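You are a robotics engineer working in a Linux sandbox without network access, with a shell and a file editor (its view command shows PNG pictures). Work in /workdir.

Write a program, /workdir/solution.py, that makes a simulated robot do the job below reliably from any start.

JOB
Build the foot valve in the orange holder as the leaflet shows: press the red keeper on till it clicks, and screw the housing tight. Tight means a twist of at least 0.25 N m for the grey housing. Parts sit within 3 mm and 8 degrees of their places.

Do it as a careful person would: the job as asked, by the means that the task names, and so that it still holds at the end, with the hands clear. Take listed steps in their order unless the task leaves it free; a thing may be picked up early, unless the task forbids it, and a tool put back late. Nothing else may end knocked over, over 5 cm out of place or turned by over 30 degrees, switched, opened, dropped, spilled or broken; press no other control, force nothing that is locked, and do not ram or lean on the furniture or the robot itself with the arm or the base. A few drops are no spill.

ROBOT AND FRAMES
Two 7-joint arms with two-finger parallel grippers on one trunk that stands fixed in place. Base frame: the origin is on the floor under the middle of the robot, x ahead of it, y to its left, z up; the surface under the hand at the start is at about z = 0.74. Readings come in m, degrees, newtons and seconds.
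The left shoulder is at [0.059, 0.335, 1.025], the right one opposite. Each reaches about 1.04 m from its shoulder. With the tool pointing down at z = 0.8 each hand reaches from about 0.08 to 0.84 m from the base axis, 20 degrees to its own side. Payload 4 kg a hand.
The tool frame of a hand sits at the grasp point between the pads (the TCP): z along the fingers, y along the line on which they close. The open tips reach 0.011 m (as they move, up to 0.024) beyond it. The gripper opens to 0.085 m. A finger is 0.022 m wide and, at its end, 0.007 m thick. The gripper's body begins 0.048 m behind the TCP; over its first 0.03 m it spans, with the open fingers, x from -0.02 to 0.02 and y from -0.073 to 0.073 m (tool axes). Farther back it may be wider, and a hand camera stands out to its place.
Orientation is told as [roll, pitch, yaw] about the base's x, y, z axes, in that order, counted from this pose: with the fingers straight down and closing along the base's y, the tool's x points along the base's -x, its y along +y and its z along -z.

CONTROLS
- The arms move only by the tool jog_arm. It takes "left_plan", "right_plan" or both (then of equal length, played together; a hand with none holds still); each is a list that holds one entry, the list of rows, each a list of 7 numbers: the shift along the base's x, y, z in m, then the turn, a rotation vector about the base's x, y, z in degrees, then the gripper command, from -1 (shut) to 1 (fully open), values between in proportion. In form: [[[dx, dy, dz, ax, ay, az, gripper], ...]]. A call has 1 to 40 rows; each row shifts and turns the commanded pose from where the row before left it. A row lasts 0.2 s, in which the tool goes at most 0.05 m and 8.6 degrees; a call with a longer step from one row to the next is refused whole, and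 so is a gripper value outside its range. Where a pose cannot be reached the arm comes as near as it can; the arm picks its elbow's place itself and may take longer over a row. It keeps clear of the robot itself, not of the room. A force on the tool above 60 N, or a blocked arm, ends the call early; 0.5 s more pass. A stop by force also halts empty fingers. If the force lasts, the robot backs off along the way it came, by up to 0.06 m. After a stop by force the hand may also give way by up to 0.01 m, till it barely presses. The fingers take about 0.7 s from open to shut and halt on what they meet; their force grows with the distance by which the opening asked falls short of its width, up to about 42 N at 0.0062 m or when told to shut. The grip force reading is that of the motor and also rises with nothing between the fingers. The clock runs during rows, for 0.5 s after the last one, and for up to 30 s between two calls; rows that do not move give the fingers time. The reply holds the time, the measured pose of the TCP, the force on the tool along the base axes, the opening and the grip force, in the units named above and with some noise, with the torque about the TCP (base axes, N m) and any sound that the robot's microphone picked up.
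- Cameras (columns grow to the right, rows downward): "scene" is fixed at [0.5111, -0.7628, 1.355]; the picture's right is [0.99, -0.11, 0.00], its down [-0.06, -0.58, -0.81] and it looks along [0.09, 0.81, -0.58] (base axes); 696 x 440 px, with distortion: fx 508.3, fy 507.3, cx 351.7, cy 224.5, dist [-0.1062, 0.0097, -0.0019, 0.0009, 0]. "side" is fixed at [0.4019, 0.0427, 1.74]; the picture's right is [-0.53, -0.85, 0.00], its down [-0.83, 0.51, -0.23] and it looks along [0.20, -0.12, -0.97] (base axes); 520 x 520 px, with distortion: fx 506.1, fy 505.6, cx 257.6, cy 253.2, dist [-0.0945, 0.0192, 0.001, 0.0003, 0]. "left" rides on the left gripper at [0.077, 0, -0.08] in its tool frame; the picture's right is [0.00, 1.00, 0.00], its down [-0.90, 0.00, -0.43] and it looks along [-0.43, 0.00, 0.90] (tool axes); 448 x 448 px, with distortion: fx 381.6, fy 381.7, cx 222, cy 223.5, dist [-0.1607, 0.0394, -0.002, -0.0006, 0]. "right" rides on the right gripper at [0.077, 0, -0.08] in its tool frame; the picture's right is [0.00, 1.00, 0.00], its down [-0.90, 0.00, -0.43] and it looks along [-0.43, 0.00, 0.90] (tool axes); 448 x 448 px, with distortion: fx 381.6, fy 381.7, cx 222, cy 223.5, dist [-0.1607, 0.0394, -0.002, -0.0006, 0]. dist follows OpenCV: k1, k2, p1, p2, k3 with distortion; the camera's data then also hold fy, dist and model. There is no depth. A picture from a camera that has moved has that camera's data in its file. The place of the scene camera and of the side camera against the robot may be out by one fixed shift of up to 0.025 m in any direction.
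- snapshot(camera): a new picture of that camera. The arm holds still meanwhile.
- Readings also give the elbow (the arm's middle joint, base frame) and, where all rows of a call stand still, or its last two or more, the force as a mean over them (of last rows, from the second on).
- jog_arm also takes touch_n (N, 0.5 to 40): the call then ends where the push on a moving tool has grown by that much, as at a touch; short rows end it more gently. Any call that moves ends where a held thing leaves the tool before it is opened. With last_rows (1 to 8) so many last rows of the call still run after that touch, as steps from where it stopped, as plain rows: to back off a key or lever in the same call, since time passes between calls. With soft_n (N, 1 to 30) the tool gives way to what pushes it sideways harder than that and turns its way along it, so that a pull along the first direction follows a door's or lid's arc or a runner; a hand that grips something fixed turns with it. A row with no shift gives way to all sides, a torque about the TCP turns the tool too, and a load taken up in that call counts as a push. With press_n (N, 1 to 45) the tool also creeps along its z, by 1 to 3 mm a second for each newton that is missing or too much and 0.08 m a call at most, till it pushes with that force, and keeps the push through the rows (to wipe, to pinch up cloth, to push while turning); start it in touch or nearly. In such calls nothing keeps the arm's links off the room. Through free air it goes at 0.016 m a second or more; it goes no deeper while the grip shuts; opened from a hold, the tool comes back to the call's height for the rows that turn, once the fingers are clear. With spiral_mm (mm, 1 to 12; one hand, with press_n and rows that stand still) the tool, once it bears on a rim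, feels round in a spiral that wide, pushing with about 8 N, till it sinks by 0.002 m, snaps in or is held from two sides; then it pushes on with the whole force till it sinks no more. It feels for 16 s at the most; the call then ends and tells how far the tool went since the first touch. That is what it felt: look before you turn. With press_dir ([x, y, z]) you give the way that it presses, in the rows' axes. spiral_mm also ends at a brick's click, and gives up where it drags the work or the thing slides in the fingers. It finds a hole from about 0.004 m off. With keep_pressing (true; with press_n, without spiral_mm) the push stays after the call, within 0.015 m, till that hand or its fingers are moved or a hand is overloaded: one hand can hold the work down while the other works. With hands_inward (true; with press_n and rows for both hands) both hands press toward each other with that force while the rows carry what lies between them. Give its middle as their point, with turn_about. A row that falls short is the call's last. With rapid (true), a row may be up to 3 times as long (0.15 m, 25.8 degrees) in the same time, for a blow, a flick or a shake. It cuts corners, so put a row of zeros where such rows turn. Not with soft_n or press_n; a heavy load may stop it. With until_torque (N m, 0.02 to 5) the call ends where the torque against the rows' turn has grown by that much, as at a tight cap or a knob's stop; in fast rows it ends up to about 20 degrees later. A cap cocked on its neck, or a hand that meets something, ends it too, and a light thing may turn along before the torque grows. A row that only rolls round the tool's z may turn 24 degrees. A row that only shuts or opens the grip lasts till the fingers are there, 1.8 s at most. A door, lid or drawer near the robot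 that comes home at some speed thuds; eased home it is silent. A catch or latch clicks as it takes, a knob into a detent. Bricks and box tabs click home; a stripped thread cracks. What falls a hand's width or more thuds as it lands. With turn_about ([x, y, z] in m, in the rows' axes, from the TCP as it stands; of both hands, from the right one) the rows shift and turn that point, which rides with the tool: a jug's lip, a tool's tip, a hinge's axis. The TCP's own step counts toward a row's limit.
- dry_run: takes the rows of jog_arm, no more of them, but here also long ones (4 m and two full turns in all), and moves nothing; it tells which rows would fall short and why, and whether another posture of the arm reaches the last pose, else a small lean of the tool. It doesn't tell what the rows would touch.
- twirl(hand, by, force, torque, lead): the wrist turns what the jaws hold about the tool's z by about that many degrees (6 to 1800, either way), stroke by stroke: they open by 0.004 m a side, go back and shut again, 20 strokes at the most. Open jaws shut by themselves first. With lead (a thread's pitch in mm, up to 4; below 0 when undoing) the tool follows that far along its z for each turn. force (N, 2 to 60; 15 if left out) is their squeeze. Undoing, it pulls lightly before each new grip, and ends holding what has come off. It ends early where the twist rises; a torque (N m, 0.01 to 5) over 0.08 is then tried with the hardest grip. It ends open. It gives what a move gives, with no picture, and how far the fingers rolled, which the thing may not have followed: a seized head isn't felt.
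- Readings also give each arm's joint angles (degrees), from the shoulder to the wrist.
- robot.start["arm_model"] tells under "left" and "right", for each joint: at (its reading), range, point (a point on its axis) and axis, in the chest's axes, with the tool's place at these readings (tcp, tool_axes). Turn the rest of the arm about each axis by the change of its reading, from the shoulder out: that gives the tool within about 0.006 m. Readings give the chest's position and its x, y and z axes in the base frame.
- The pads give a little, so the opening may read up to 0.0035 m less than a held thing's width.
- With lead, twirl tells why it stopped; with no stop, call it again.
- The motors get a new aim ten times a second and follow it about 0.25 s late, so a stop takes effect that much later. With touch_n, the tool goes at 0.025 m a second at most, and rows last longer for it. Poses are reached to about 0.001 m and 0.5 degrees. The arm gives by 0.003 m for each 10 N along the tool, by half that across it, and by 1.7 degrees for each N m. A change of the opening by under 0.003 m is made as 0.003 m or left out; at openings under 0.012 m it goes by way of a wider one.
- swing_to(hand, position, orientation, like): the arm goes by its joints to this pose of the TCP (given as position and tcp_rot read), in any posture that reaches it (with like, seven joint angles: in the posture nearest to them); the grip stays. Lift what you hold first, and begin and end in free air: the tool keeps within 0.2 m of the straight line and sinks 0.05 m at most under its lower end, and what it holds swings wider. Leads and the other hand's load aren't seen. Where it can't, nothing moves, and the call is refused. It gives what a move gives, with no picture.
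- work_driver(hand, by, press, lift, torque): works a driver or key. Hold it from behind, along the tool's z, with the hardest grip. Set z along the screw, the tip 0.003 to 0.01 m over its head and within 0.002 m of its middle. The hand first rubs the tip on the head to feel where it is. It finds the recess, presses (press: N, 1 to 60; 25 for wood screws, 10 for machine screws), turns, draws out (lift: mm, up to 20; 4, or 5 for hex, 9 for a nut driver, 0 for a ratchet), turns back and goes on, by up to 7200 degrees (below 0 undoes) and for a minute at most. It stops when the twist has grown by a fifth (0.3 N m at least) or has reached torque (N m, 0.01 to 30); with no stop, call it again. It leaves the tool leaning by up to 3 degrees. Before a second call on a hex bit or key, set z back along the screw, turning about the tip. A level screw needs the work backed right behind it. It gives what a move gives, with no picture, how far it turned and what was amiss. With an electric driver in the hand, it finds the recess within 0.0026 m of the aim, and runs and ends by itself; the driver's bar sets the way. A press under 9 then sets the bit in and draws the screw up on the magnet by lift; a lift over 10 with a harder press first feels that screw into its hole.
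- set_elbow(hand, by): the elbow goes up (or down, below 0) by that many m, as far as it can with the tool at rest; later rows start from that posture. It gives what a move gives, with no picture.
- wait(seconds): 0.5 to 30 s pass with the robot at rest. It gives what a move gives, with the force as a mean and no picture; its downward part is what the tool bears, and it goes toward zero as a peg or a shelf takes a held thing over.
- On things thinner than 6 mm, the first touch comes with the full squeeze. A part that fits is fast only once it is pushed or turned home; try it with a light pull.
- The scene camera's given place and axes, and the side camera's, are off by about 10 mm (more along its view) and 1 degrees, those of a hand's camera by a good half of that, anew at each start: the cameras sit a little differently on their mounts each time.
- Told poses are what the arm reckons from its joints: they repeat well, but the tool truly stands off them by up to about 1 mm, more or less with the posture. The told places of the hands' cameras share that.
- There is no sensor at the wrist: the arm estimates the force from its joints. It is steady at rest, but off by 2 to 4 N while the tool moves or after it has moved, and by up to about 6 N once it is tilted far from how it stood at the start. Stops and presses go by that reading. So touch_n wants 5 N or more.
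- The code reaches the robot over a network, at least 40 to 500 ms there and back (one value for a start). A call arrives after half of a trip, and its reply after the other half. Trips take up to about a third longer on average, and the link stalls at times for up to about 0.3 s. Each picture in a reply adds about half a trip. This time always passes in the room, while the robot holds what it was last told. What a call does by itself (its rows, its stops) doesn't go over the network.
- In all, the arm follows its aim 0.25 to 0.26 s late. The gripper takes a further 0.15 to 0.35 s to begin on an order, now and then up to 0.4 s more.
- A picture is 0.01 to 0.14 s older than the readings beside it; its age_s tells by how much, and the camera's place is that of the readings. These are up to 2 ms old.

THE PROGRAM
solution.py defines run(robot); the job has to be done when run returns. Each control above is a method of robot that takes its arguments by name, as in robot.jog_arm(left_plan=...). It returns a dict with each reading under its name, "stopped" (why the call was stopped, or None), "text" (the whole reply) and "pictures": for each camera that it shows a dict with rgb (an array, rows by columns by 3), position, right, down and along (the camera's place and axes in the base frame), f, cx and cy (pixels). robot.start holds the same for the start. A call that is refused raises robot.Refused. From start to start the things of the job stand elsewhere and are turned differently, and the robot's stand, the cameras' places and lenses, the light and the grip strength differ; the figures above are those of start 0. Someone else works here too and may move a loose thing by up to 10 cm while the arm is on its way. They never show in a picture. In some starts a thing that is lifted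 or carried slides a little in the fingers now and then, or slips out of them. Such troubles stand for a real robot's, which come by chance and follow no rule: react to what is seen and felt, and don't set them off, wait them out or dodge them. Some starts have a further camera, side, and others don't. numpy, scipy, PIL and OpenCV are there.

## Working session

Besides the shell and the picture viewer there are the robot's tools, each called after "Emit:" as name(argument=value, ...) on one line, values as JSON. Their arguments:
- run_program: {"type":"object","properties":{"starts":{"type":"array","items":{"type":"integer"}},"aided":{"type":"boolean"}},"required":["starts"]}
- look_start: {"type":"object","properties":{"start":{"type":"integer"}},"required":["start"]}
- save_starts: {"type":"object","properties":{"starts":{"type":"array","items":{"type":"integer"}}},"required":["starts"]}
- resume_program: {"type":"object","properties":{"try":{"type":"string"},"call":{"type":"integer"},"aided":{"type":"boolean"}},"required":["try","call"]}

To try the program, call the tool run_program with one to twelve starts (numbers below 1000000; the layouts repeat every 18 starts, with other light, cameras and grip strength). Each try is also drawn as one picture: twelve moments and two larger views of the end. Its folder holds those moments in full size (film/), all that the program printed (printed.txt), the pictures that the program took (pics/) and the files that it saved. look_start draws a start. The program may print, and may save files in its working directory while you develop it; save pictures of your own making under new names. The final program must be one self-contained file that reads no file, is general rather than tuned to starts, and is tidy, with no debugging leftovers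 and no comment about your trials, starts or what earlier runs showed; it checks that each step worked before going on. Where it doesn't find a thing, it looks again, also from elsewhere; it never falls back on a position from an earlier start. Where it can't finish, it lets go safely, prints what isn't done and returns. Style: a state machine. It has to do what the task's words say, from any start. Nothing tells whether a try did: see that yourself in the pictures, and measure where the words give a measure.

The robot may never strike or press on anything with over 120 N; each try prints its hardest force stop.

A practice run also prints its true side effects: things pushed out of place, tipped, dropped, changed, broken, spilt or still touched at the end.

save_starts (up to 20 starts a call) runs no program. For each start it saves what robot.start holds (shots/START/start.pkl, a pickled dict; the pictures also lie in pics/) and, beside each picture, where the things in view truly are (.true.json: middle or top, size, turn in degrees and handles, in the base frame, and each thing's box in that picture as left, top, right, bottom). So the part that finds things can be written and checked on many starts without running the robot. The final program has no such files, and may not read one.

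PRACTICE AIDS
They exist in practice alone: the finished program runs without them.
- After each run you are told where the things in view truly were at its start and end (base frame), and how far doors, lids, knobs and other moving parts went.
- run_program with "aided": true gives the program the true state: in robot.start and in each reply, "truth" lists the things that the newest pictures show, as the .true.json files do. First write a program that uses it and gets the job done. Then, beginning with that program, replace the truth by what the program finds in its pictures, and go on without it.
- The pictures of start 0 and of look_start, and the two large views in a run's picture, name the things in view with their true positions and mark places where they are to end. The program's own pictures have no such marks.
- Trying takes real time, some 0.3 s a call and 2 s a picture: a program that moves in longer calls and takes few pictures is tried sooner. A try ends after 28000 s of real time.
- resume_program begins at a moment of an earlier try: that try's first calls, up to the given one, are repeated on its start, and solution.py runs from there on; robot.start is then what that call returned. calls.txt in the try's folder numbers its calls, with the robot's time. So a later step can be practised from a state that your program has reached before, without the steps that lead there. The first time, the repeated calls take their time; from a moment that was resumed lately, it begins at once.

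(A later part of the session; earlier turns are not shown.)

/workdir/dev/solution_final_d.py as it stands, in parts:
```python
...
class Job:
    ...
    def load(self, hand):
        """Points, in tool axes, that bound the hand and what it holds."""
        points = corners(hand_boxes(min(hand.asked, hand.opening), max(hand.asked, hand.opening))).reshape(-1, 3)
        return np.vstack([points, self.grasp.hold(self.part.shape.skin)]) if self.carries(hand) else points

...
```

Emit:
run_program(starts=[516,517,518,519,520,521,522,523,524,525,526,527], aided=false)

```text
start 516: the program ran to its end; ended at 761 s after 398 calls; force stops 0; side effects: none; picture: runs/068_start516/film.png
truly, at the start (base frame, m): blue strainer middle [0.432, 0.057, 0.769], turned 11.0 degrees; stemmed seat middle [0.526, 0.181, 0.764], turned -21.0 degrees; rubber disc middle [0.654, 0.226, 0.761], turned -97.0 degrees; brass flange middle [0.645, -0.128, 0.764], turned -103.0 degrees; steel spring middle [0.709, -0.048, 0.747], turned 111.0 degrees; black o-ring middle [0.663, 0.3, 0.761], turned -97.0 degrees; red keeper middle [0.622, -0.235, 0.764], turned -103.0 degrees; grey housing middle [0.697, -0.35, 0.766], turned 177.0 degrees; long bobbin strip middle [0.633, -0.181, 0.751], turned -103.0 degrees; short bobbin strip middle [0.658, 0.263, 0.751], turned -97.0 degrees
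truly, at the end (base frame, m): blue strainer middle [0.568, 0.05, 0.779], turned 30.0 degrees; stemmed seat middle [0.568, 0.05, 0.826], turned -26.0 degrees; rubber disc middle [0.568, 0.05, 0.816], turned -100.0 degrees; brass flange middle [0.568, 0.05, 0.824], turned -105.0 degrees; steel spring middle [0.569, 0.05, 0.836], turned 108.0 degrees; black o-ring middle [0.568, 0.051, 0.798], turned -94.0 degrees; red keeper middle [0.568, 0.05, 0.85], turned -105.0 degrees; grey housing middle [0.568, 0.05, 0.842], turned -9.0 degrees; short bobbin strip middle [0.658, 0.263, 0.751], turned -97.0 degrees
Setback with the housing: it is not where it was
The foot valve is built: the keeper has clicked and the housing is tight.

start 517: the program ran to its end; ended at 848 s after 467 calls; force stops 0; side effects: none; picture: runs/068_start517/film.png
truly, at the start (base frame, m): blue strainer middle [0.39, -0.032, 0.769], turned 90.0 degrees; stemmed seat middle [0.62, -0.02, 0.764], turned 158.0 degrees; rubber disc middle [0.586, 0.128, 0.761], turned -79.0 degrees; brass flange middle [0.598, -0.16, 0.764], turned -71.0 degrees; steel spring middle [0.57, -0.357, 0.747], turned 163.0 degrees; black o-ring middle [0.571, 0.202, 0.761], turned -79.0 degrees; red keeper middle [0.634, -0.264, 0.764], turned -71.0 degrees; grey housing middle [0.444, -0.154, 0.766], turned 78.0 degrees; short bobbin strip middle [0.579, 0.165, 0.751], turned -79.0 degrees; long bobbin strip middle [0.616, -0.212, 0.751], turned -71.0 degrees
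truly, at the end (base frame, m): blue strainer middle [0.518, 0.0, 0.779], turned 90.0 degrees; stemmed seat middle [0.518, 0.0, 0.826], turned 152.0 degrees; rubber disc middle [0.518, 0.0, 0.816], turned -95.0 degrees; brass flange middle [0.519, 0.0, 0.824], turned -75.0 degrees; steel spring middle [0.519, 0.0, 0.836], turned 158.0 degrees; black o-ring middle [0.518, -0.001, 0.798], turned -85.0 degrees; red keeper middle [0.518, 0.0, 0.85], turned -75.0 degrees; grey housing middle [0.518, 0.0, 0.842], turned 172.0 degrees
The foot valve is built: the keeper has clicked and the housing is tight.

start 518: the program ran to its end; ended at 731 s after 405 calls; force stops 0; side effects: none; picture: runs/068_start518/film.png
truly, at the start (base frame, m): blue strainer middle [0.513, 0.297, 0.769], turned -125.0 degrees; stemmed seat middle [0.75, 0.109, 0.764], turned 78.0 degrees; rubber disc middle [0.712, 0.229, 0.761], turned -93.0 degrees; brass flange middle [0.615, 0.015, 0.764], turned -120.0 degrees; steel spring middle [0.758, 0.054, 0.747], turned -96.0 degrees; black o-ring middle [0.716, 0.303, 0.761], turned -93.0 degrees; red keeper middle [0.559, -0.08, 0.764], turned -120.0 degrees; grey housing middle [0.751, -0.04, 0.766], turned -117.0 degrees; long bobbin strip middle [0.587, -0.033, 0.751], turned -120.0 degrees; short bobbin strip middle [0.714, 0.266, 0.751], turned -93.0 degrees
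truly, at the end (base frame, m): blue strainer middle [0.618, 0.15, 0.779], turned -151.0 degrees; stemmed seat middle [0.617, 0.15, 0.826], turned 88.0 degrees; rubber disc middle [0.618, 0.15, 0.816], turned -92.0 degrees; brass flange middle [0.617, 0.15, 0.824], turned -122.0 degrees; steel spring middle [0.616, 0.15, 0.836], turned -98.0 degrees; black o-ring middle [0.618, 0.15, 0.798], turned -95.0 degrees; red keeper middle [0.617, 0.15, 0.85], turned -121.0 degrees; grey housing middle [0.618, 0.15, 0.842], turned 142.0 degrees
The foot valve is built: the keeper has clicked and the housing is tight.

start 519: the program ran to its end; ended at 899 s after 383 calls; force stops 0; side effects: none; picture: runs/068_start519/film.png
truly, at the start (base frame, m): blue strainer middle [0.502, 0.276, 0.769], turned -74.0 degrees; stemmed seat middle [0.53, -0.021, 0.764], turned 165.0 degrees; rubber disc middle [0.712, 0.159, 0.761], turned -66.0 degrees; brass flange middle [0.608, -0.009, 0.764], turned -92.0 degrees; steel spring middle [0.643, -0.26, 0.747], turned -31.0 degrees; black o-ring middle [0.682, 0.227, 0.761], turned -66.0 degrees; red keeper middle [0.604, -0.119, 0.764], turned -92.0 degrees; grey housing middle [0.75, -0.181, 0.766], turned 124.0 degrees; long bobbin strip middle [0.606, -0.064, 0.751], turned -92.0 degrees; short bobbin strip middle [0.697, 0.193, 0.751], turned -66.0 degrees
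truly, at the end (base frame, m): blue strainer middle [0.618, 0.1, 0.779], turned -92.0 degrees; stemmed seat middle [0.618, 0.1, 0.826], turned 166.0 degrees; rubber disc middle [0.619, 0.1, 0.816], turned -66.0 degrees; brass flange middle [0.619, 0.101, 0.824], turned -92.0 degrees; black o-ring middle [0.618, 0.1, 0.798], turned -66.0 degrees; red keeper middle [0.618, 0.1, 0.85], turned -92.0 degrees; grey housing middle [0.618, 0.1, 0.842], turned -69.0 degrees
The foot valve is built: the keeper has clicked and the housing is tight.

start 520: the program ran to its end; ended at 890 s after 412 calls; force stops 0; side effects: none; picture: runs/068_start520/film.png
truly, at the start (base frame, m): blue strainer middle [0.484, 0.056, 0.769], turned 69.0 degrees; stemmed seat middle [0.398, -0.154, 0.764], turned -42.0 degrees; rubber disc middle [0.615, 0.187, 0.761], turned -86.0 degrees; brass flange middle [0.668, -0.105, 0.764], turned -90.0 degrees; steel spring middle [0.73, -0.174, 0.747], turned 52.0 degrees; black o-ring middle [0.61, 0.261, 0.761], turned -86.0 degrees; red keeper middle [0.669, -0.215, 0.764], turned -90.0 degrees; grey housing middle [0.49, -0.055, 0.766], turned 77.0 degrees; short bobbin strip middle [0.613, 0.224, 0.751], turned -86.0 degrees; long bobbin strip middle [0.668, -0.16, 0.751], turned -90.0 degrees; foot valve leaflet middle [0.876, 0.068, 0.873], turned -81.0 degrees
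truly, at the end (base frame, m): blue strainer middle [0.618, 0.0, 0.779], turned 88.0 degrees; stemmed seat middle [0.618, 0.0, 0.826], turned -32.0 degrees; rubber disc middle [0.617, 0.0, 0.816], turned -84.0 degrees; brass flange middle [0.618, 0.0, 0.824], turned -91.0 degrees; steel spring middle [0.617, 0.0, 0.836], turned 57.0 degrees; black o-ring middle [0.618, 0.0, 0.798], turned -97.0 degrees; red keeper middle [0.618, 0.0, 0.85], turned -82.0 degrees; grey housing middle [0.618, 0.0, 0.842], turned 180.0 degrees; short bobbin strip middle [0.613, 0.224, 0.751], turned -86.0 degrees
Setback with the housing: it is not where it was
The foot valve is built: the keeper has clicked and the housing is tight.

start 521: the program ran to its end; ended at 810 s after 390 calls; force stops 0; side effects: none; picture: runs/068_start521/film.png
truly, at the start (base frame, m): blue strainer middle [0.459, 0.117, 0.769], turned -23.0 degrees; stemmed seat middle [0.725, 0.0, 0.764], turned 36.0 degrees; rubber disc middle [0.61, 0.228, 0.761], turned -98.0 degrees; brass flange middle [0.65, -0.037, 0.764], turned -95.0 degrees; steel spring middle [0.741, 0.084, 0.747], turned 83.0 degrees; black o-ring middle [0.621, 0.303, 0.761], turned -98.0 degrees; red keeper middle [0.641, -0.147, 0.764], turned -95.0 degrees; grey housing middle [0.468, -0.04, 0.766], turned 29.0 degrees; long bobbin strip middle [0.645, -0.092, 0.751], turned -95.0 degrees; short bobbin strip middle [0.616, 0.265, 0.751], turned -98.0 degrees
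truly, at the end (base frame, m): blue strainer middle [0.618, 0.1, 0.779], turned -28.0 degrees; stemmed seat middle [0.618, 0.1, 0.826], turned 32.0 degrees; rubber disc middle [0.618, 0.1, 0.816], turned -94.0 degrees; brass flange middle [0.618, 0.1, 0.824], turned -90.0 degrees; steel spring middle [0.619, 0.1, 0.836], turned 93.0 degrees; black o-ring middle [0.618, 0.1, 0.798], turned -85.0 degrees; red keeper middle [0.618, 0.1, 0.85], turned -81.0 degrees; grey housing middle [0.618, 0.1, 0.842], turned 172.0 degrees; short bobbin strip middle [0.616, 0.265, 0.751], turned -98.0 degrees
The foot valve is built: the keeper has clicked and the housing is tight.

start 522: the program ran to its end; ended at 786 s after 400 calls; force stops 0; side effects: none; picture: runs/068_start522/film.png
truly, at the start (base frame, m): blue strainer middle [0.503, -0.02, 0.769], turned 80.0 degrees; stemmed seat middle [0.798, -0.114, 0.764], turned 73.0 degrees; rubber disc middle [0.592, 0.197, 0.761], turned -88.0 degrees; brass flange middle [0.718, 0.003, 0.764], turned -89.0 degrees; steel spring middle [0.613, -0.216, 0.747], turned -152.0 degrees; black o-ring middle [0.59, 0.271, 0.761], turned -88.0 degrees; red keeper middle [0.719, -0.107, 0.764], turned -89.0 degrees; grey housing middle [0.758, -0.338, 0.766], turned 47.0 degrees; short bobbin strip middle [0.591, 0.234, 0.751], turned -88.0 degrees; long bobbin strip middle [0.719, -0.052, 0.751], turned -89.0 degrees
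truly, at the end (base frame, m): blue strainer middle [0.618, 0.05, 0.779], turned 89.0 degrees; stemmed seat middle [0.617, 0.05, 0.826], turned 72.0 degrees; rubber disc middle [0.617, 0.05, 0.816], turned -92.0 degrees; brass flange middle [0.618, 0.05, 0.824], turned -91.0 degrees; steel spring middle [0.619, 0.05, 0.836], turned -151.0 degrees; black o-ring middle [0.617, 0.05, 0.798], turned -89.0 degrees; red keeper middle [0.617, 0.05, 0.85], turned -91.0 degrees; grey housing middle [0.618, 0.05, 0.842], turned 167.0 degrees; short bobbin strip middle [0.591, 0.234, 0.751], turned -88.0 degrees
The foot valve is built: the keeper has clicked and the housing is tight.

start 523: the program ran to its end; ended at 1147 s after 535 calls; force stops 0; side effects: none; picture: runs/068_start523/film.png
truly, at the start (base frame, m): blue strainer middle [0.39, -0.079, 0.769], turned 180.0 degrees; stemmed seat middle [0.686, -0.154, 0.764], turned -43.0 degrees; rubber disc middle [0.549, 0.13, 0.761], turned -76.0 degrees; brass flange middle [0.608, -0.124, 0.764], turned -106.0 degrees; steel spring middle [0.457, -0.271, 0.747], turned 78.0 degrees; black o-ring middle [0.532, 0.203, 0.761], turned -76.0 degrees; red keeper middle [0.578, -0.23, 0.764], turned -106.0 degrees; grey housing middle [0.41, -0.375, 0.766], turned -41.0 degrees; short bobbin strip middle [0.541, 0.166, 0.751], turned -76.0 degrees; long bobbin strip middle [0.593, -0.177, 0.751], turned -106.0 degrees; foot valve leaflet middle [0.83, -0.041, 0.873], turned -92.0 degrees
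truly, at the end (base frame, m): blue strainer middle [0.518, -0.05, 0.779], turned 150.0 degrees; stemmed seat middle [0.518, -0.05, 0.826], turned -37.0 degrees; rubber disc middle [0.518, -0.05, 0.816], turned -83.0 degrees; brass flange middle [0.518, -0.05, 0.824], turned -104.0 degrees; steel spring middle [0.517, -0.049, 0.836], turned 84.0 degrees; black o-ring middle [0.519, -0.05, 0.798], turned -74.0 degrees; red keeper middle [0.518, -0.05, 0.85], turned -100.0 degrees; grey housing middle [0.518, -0.05, 0.842], turned 175.0 degrees; short bobbin strip middle [0.541, 0.166, 0.751], turned -76.0 degrees
Setback with the housing: it slipped from the fingers
Setback with the housing: it slipped from the fingers
Setback with the housing: it slipped from the fingers
The foot valve is built: the keeper has clicked and the housing is tight.

start 524: the program ran to its end; ended at 848 s after 391 calls; force stops 0; side effects: none; picture: runs/068_start524/film.png
truly, at the start (base frame, m): blue strainer middle [0.667, 0.15, 0.769], turned 146.0 degrees; stemmed seat middle [0.346, -0.003, 0.764], turned -121.0 degrees; rubber disc middle [0.493, 0.186, 0.761], turned -108.0 degrees; brass flange middle [0.634, -0.049, 0.764], turned -64.0 degrees; steel spring middle [0.545, -0.06, 0.747], turned -175.0 degrees; black o-ring middle [0.517, 0.257, 0.761], turned -108.0 degrees; red keeper middle [0.683, -0.148, 0.764], turned -64.0 degrees; grey housing middle [0.491, -0.212, 0.766], turned 118.0 degrees; short bobbin strip middle [0.505, 0.222, 0.751], turned -108.0 degrees; long bobbin strip middle [0.659, -0.099, 0.751], turned -64.0 degrees
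truly, at the end (base frame, m): blue strainer middle [0.518, 0.05, 0.779], turned 148.0 degrees; stemmed seat middle [0.518, 0.05, 0.826], turned -119.0 degrees; rubber disc middle [0.518, 0.05, 0.816], turned -110.0 degrees; brass flange middle [0.518, 0.05, 0.824], turned -62.0 degrees; steel spring middle [0.518, 0.05, 0.836], turned -174.0 degrees; black o-ring middle [0.518, 0.05, 0.798], turned -112.0 degrees; red keeper middle [0.518, 0.05, 0.85], turned -63.0 degrees; grey housing middle [0.518, 0.05, 0.842], turned -70.0 degrees; short bobbin strip middle [0.505, 0.222, 0.751], turned -108.0 degrees
The foot valve is built: the keeper has clicked and the housing is tight.

start 525: the program ran to its end; ended at 753 s after 399 calls; force stops 0; side effects: none; picture: runs/068_start525/film.png
truly, at the start (base frame, m): blue strainer middle [0.586, 0.196, 0.769], turned -28.0 degrees; stemmed seat middle [0.503, -0.214, 0.764], turned 127.0 degrees; rubber disc middle [0.694, 0.212, 0.761], turned -93.0 degrees; brass flange middle [0.65, -0.085, 0.764], turned -127.0 degrees; steel spring middle [0.615, -0.278, 0.747], turned 53.0 degrees; black o-ring middle [0.698, 0.287, 0.761], turned -93.0 degrees; red keeper middle [0.584, -0.173, 0.764], turned -127.0 degrees; grey housing middle [0.442, -0.075, 0.766], turned -173.0 degrees; short bobbin strip middle [0.696, 0.25, 0.751], turned -93.0 degrees; long bobbin strip middle [0.617, -0.129, 0.751], turned -127.0 degrees; foot valve leaflet middle [0.86, 0.003, 0.873], turned -92.0 degrees
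truly, at the end (base frame, m): blue strainer middle [0.568, 0.05, 0.779], turned -30.0 degrees; stemmed seat middle [0.568, 0.05, 0.826], turned 123.0 degrees; rubber disc middle [0.568, 0.049, 0.816], turned -91.0 degrees; brass flange middle [0.569, 0.05, 0.824], turned -128.0 degrees; steel spring middle [0.569, 0.049, 0.836], turned 48.0 degrees; black o-ring middle [0.568, 0.051, 0.798], turned -95.0 degrees; red keeper middle [0.568, 0.05, 0.85], turned -128.0 degrees; grey housing middle [0.568, 0.05, 0.842], turned 50.0 degrees
Setback with the spring: it is not where it was
The foot valve is built: the keeper has clicked and the housing is tight.

start 526: the program ran to its end; ended at 747 s after 399 calls; force stops 0; side effects: none; picture: runs/068_start526/film.png
truly, at the start (base frame, m): blue strainer middle [0.732, -0.026, 0.769], turned -24.0 degrees; stemmed seat middle [0.573, -0.444, 0.764], turned -112.0 degrees; rubber disc middle [0.646, 0.075, 0.761], turned -80.0 degrees; brass flange middle [0.673, -0.202, 0.764], turned -96.0 degrees; steel spring middle [0.568, 0.091, 0.747], turned 66.0 degrees; black o-ring middle [0.633, 0.149, 0.761], turned -80.0 degrees; red keeper middle [0.662, -0.312, 0.764], turned -96.0 degrees; grey housing middle [0.398, -0.164, 0.766], turned 64.0 degrees; long bobbin strip middle [0.667, -0.257, 0.751], turned -96.0 degrees; short bobbin strip middle [0.64, 0.112, 0.751], turned -80.0 degrees
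truly, at the end (base frame, m): blue strainer middle [0.618, -0.05, 0.779], turned -30.0 degrees; stemmed seat middle [0.619, -0.05, 0.826], turned -120.0 degrees; rubber disc middle [0.618, -0.05, 0.816], turned 21.0 degrees; brass flange middle [0.618, -0.05, 0.824], turned -105.0 degrees; black o-ring middle [0.618, -0.05, 0.798], turned -84.0 degrees; red keeper middle [0.619, -0.05, 0.85], turned -101.0 degrees; grey housing middle [0.618, -0.05, 0.842], turned -119.0 degrees
Setback with the housing: it is not where it was
The foot valve is built: the keeper has clicked and the housing is tight.

start 527: the program ran to its end; ended at 807 s after 384 calls; force stops 0; side effects: none; picture: runs/068_start527/film.png
truly, at the start (base frame, m): blue strainer middle [0.684, 0.029, 0.769], turned 108.0 degrees; stemmed seat middle [0.57, -0.15, 0.764], turned -118.0 degrees; rubber disc middle [0.634, 0.168, 0.761], turned -126.0 degrees; brass flange middle [0.646, -0.056, 0.764], turned -71.0 degrees; steel spring middle [0.697, -0.126, 0.755], turned 106.0 degrees; black o-ring middle [0.678, 0.228, 0.761], turned -126.0 degrees; red keeper middle [0.682, -0.159, 0.764], turned -71.0 degrees; grey housing middle [0.43, -0.033, 0.766], turned -151.0 degrees; long bobbin strip middle [0.664, -0.107, 0.751], turned -71.0 degrees; short bobbin strip middle [0.656, 0.198, 0.751], turned -126.0 degrees
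truly, at the end (base frame, m): blue strainer middle [0.568, 0.05, 0.779], turned 91.0 degrees; stemmed seat middle [0.568, 0.049, 0.826], turned -120.0 degrees; rubber disc middle [0.569, 0.05, 0.816], turned -127.0 degrees; brass flange middle [0.569, 0.049, 0.824], turned -71.0 degrees; steel spring middle [0.569, 0.049, 0.836], turned 107.0 degrees; black o-ring middle [0.569, 0.051, 0.798], turned -118.0 degrees; red keeper middle [0.568, 0.049, 0.85], turned -75.0 degrees; grey housing middle [0.568, 0.05, 0.842], turned 48.0 degrees
The foot valve is built: the keeper has clicked and the housing is tight.
```

```bash
cd /workdir; cmp solution.py runs/068_start527/solution.py && cmp solution.py dev/solution_final_d.py && echo same; python - <<'EOF'
import glob,cv2,json,numpy as np
rows=[]
for r,xy in (('068_start519',(.618,.1)),('068_start526',(.618,-.05)),('055_start507',(.568,.05)),('055_start508',(.618,-.05))):
    P=sorted(glob.glob('runs/%s/pics/*_left.png'%r)+glob.glob('runs/%s/pics/*_right.png'%r),key=lambda f:int(f.split('/')[-1].split('_')[0]))
    C=[]
    for f in P:
        j=json.load(open(f[:-4]+'.json')); j=j.get('camera',j) if isinstance(j.get('camera'),dict) else j
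        d=np.array([*xy,.835])-j['position']; z=d@j['along']
        u,v=j['cx']+j['f']*(d@j['right'])/z,j['cy']+j['f']*(d@j['down'])/z
        if 0<z<.2 and 60<u<390 and 60<v<330:
            h=.045*j['f']/z; M=np.array([[150/h,0,-(u-h)*150/h],[0,150/h,-(v-h)*150/h]])
            im=cv2.warpAffine(cv2.imread(f),M,(300,300),flags=cv2.INTER_CUBIC); c=im[90:260,90:210].astype(int)
            red=((c[...,2]>120)&(c[...,2]>2.6*c[...,1])).mean()
            cv2.putText(im,r[-3:]+' '+f.split('/')[-1][:-4],(3,14),0,.5,(255,255,255),1); C.append((red,im))
    k=[i for i,(red,_) in enumerate(C) if red>.1][-3:]
    rows.append(np.hstack([C[i][1] for i in k]+[C[-2][1]]))
cv2.imwrite('/tmp/v.png',np.vstack(rows))
EOF
```

```text
sameTraceback (most recent call last):
  File "<stdin>", line 17, in <module>
    return _nx.concatenate(arrs, 0, dtype=dtype, casting=casting)
           ~~~~~~~~~~~~~~~^^^^^^^^^^^^^^^^^^^^^^^^^^^^^^^^^^^^^^^
ValueError: all the input array dimensions except for the concatenation axis must match exactly, but along dimension 1, the array at index 0 has size 1200 and the array at index 1 has size 600
```

View /tmp/v.png

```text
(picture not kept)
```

```bash
cd /workdir; python - <<'EOF'
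import glob,cv2,json,numpy as np
rows=[]
for r,xy in (('068_start519',(.618,.1)),('068_start526',(.618,-.05)),('055_start507',(.568,.05)),('055_start508',(.618,-.05))):
    P=sorted(glob.glob('runs/%s/pics/*_left.png'%r)+glob.glob('runs/%s/pics/*_right.png'%r),key=lambda f:int(f.split('/')[-1].split('_')[0]))
    C=[]
    for f in P:
        j=json.load(open(f[:-4]+'.json')); j=j.get('camera',j) if isinstance(j.get('camera'),dict) else j
        d=np.array([*xy,.835])-j['position']; z=d@j['along']
        u,v=j['cx']+j['f']*(d@j['right'])/z,j['cy']+j['f']*(d@j['down'])/z
        if 0<z<.23 and 30<u<420 and 30<v<350:
            h=.045*j['f']/z; M=np.array([[130/h,0,-(u-h)*130/h],[0,130/h,-(v-h)*130/h]])
            im=cv2.warpAffine(cv2.imread(f),M,(260,260),flags=cv2.INTER_CUBIC)
            cv2.putText(im,r[-3:]+' '+f.split('/')[-1][:-4],(3,14),0,.5,(255,255,255),1); C.append(im)
    rows.append(np.hstack([C[k] for k in (-7,-6,-5,-4,-2)]))
cv2.imwrite('/tmp/w.png',np.vstack(rows))
EOF
```

```text
(no output)
```

View /tmp/w.png

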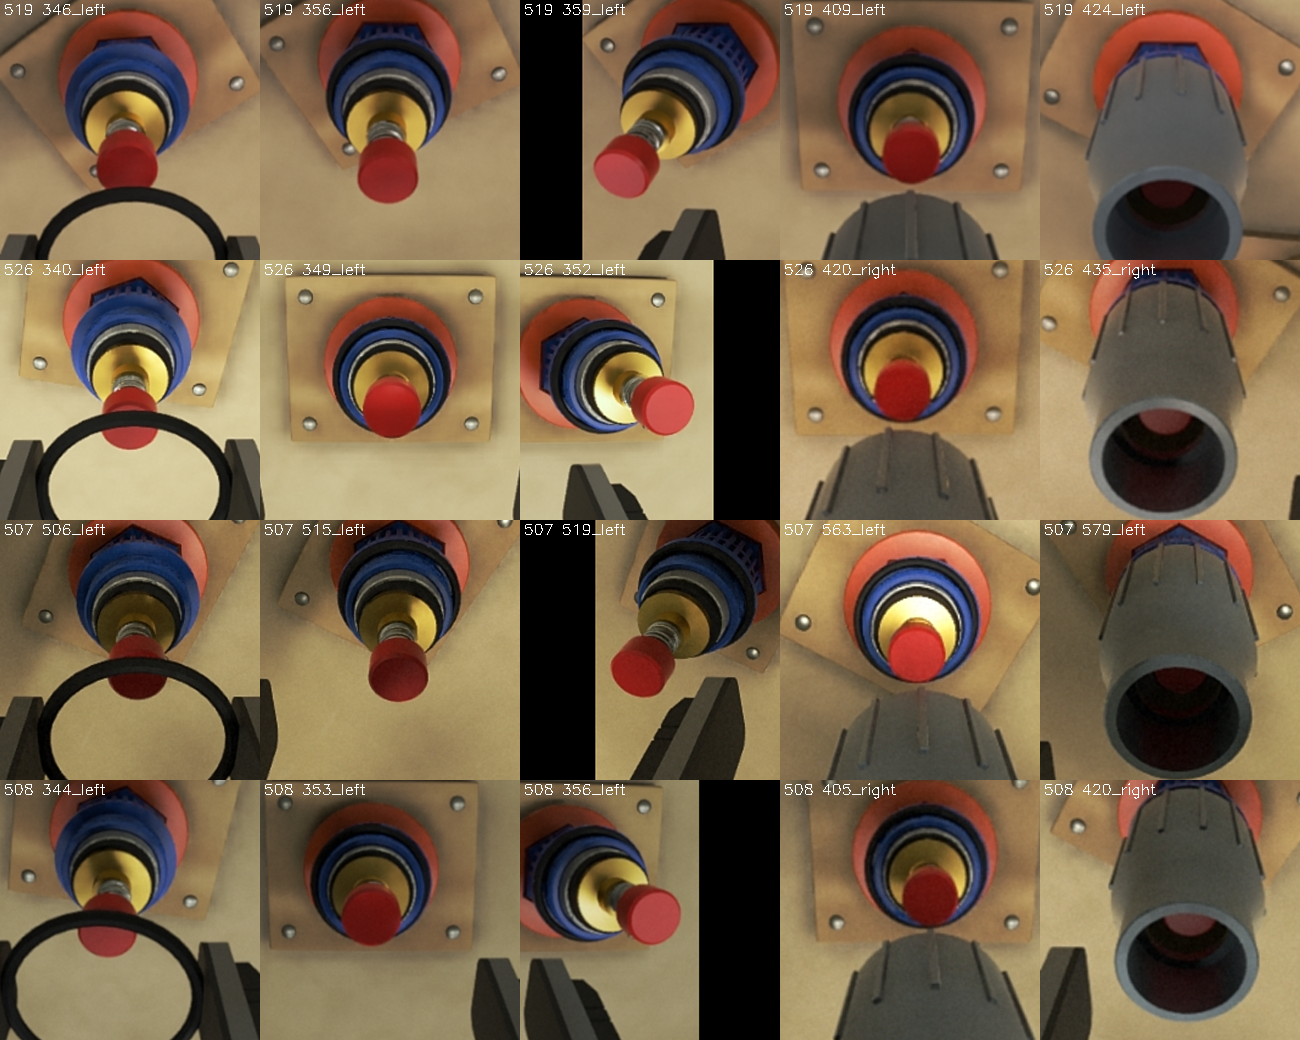

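```bash
cd /workdir; for d in runs/0[0-4]*; do p=${d#runs/}; p=${p%%_*}; [ "$p" = "$last" ] && continue; last=$p; [ -f $d/trace.txt ] && continue; echo "$d n=$(ls -d runs/${p}_* | wc -l) lines=$(wc -l < $d/solution.py) truth=$(grep -c truth $d/solution.py) calls=$(wc -l < $d/calls.txt)"; done; head -c 700 $(ls -d runs/* | head -1)/solution.py; echo; grep -c slipped runs/055_*/printed.txt runs/068_*/printed.txt | grep -v ':0'
```

```text
runs/002_start3 n=1 lines=41 truth=1 calls=27
runs/003_start3 n=1 lines=54 truth=1 calls=77
runs/004_start3 n=1 lines=55 truth=0 calls=65
runs/005_start3 n=1 lines=502 truth=10 calls=198
runs/006_start3 n=1 lines=498 truth=5 calls=259
runs/007_start3 n=1 lines=489 truth=5 calls=267
runs/008_start3 n=1 lines=467 truth=6 calls=205
runs/009_start3 n=1 lines=463 truth=4 calls=224
runs/010_start0 n=4 lines=464 truth=4 calls=46
runs/011_start0 n=2 lines=469 truth=5 calls=83
runs/012_start0 n=2 lines=471 truth=5 calls=119
runs/013_start0 n=2 lines=476 truth=6 calls=22
runs/014_start0 n=3 lines=470 truth=5 calls=123
runs/015_start0 n=1 lines=477 truth=5 calls=42
runs/016_start0 n=4 lines=482 truth=5 calls=168
runs/017_start3 n=1 lines=482 truth=11 calls=236
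runs/018_start3 n=1 lines=475 truth=12 calls=271
runs/019_start3 n=1 lines=455 truth=5 calls=267
runs/020_start6 n=2 lines=602 truth=3 calls=68
runs/021_start18 n=9 lines=602 truth=3 calls=115
runs/022_start18 n=12 lines=606 truth=3 calls=116
runs/024_start3 n=1 lines=1542 truth=4 calls=376
runs/025_start3 n=1 lines=1564 truth=4 calls=364
runs/026_start0 n=6 lines=1564 truth=4 calls=429
runs/035_start242 n=1 lines=14 truth=1 calls=451
runs/036_start235 n=4 lines=960 truth=1 calls=363
runs/046_start300 n=12 lines=1764 truth=0 calls=479
runs/047_start1018 n=12 lines=1764 truth=0 calls=404
runs/048_start315 n=1 lines=5 truth=1 calls=428
import math, numpy as np, cv2, pickle
from scipy.spatial.transform import Rotation as Rot
R0 = np.diag([-1.0, 1.0, -1.0])
def rot_of(rpy): return Rot.from_euler('xyz', rpy, degrees=True).as_matrix() @ R0
def rpy_of(R): return Rot.from_matrix(R @ R0).as_euler('xyz', degrees=True)
class Arm:
    def __init__(s, robot, name, reply):
        s.robot, s.name = robot, name
        s.grip = min(1.0, reply[name+'_grip_width']/0.085*2-1)
        s.read(reply)
    def read(s, r):
        s.r = r
        s.p = np.array(r[s.name+'_position']); s.R = rot_of(r[s.name+'_tcp_rot'])
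        s.w = r[s.name+'_grip_width']; s.f = np.array(r[s.name+'_ft_force'])
    def jog(s, rows, **kw):
        r = s.robot.jo
runs/055_start507/printed.txt:3
runs/055_start510/printed.txt:3
runs/055_start512/printed.txt:2
runs/055_start515/printed.txt:1
runs/068_start523/printed.txt:3
```

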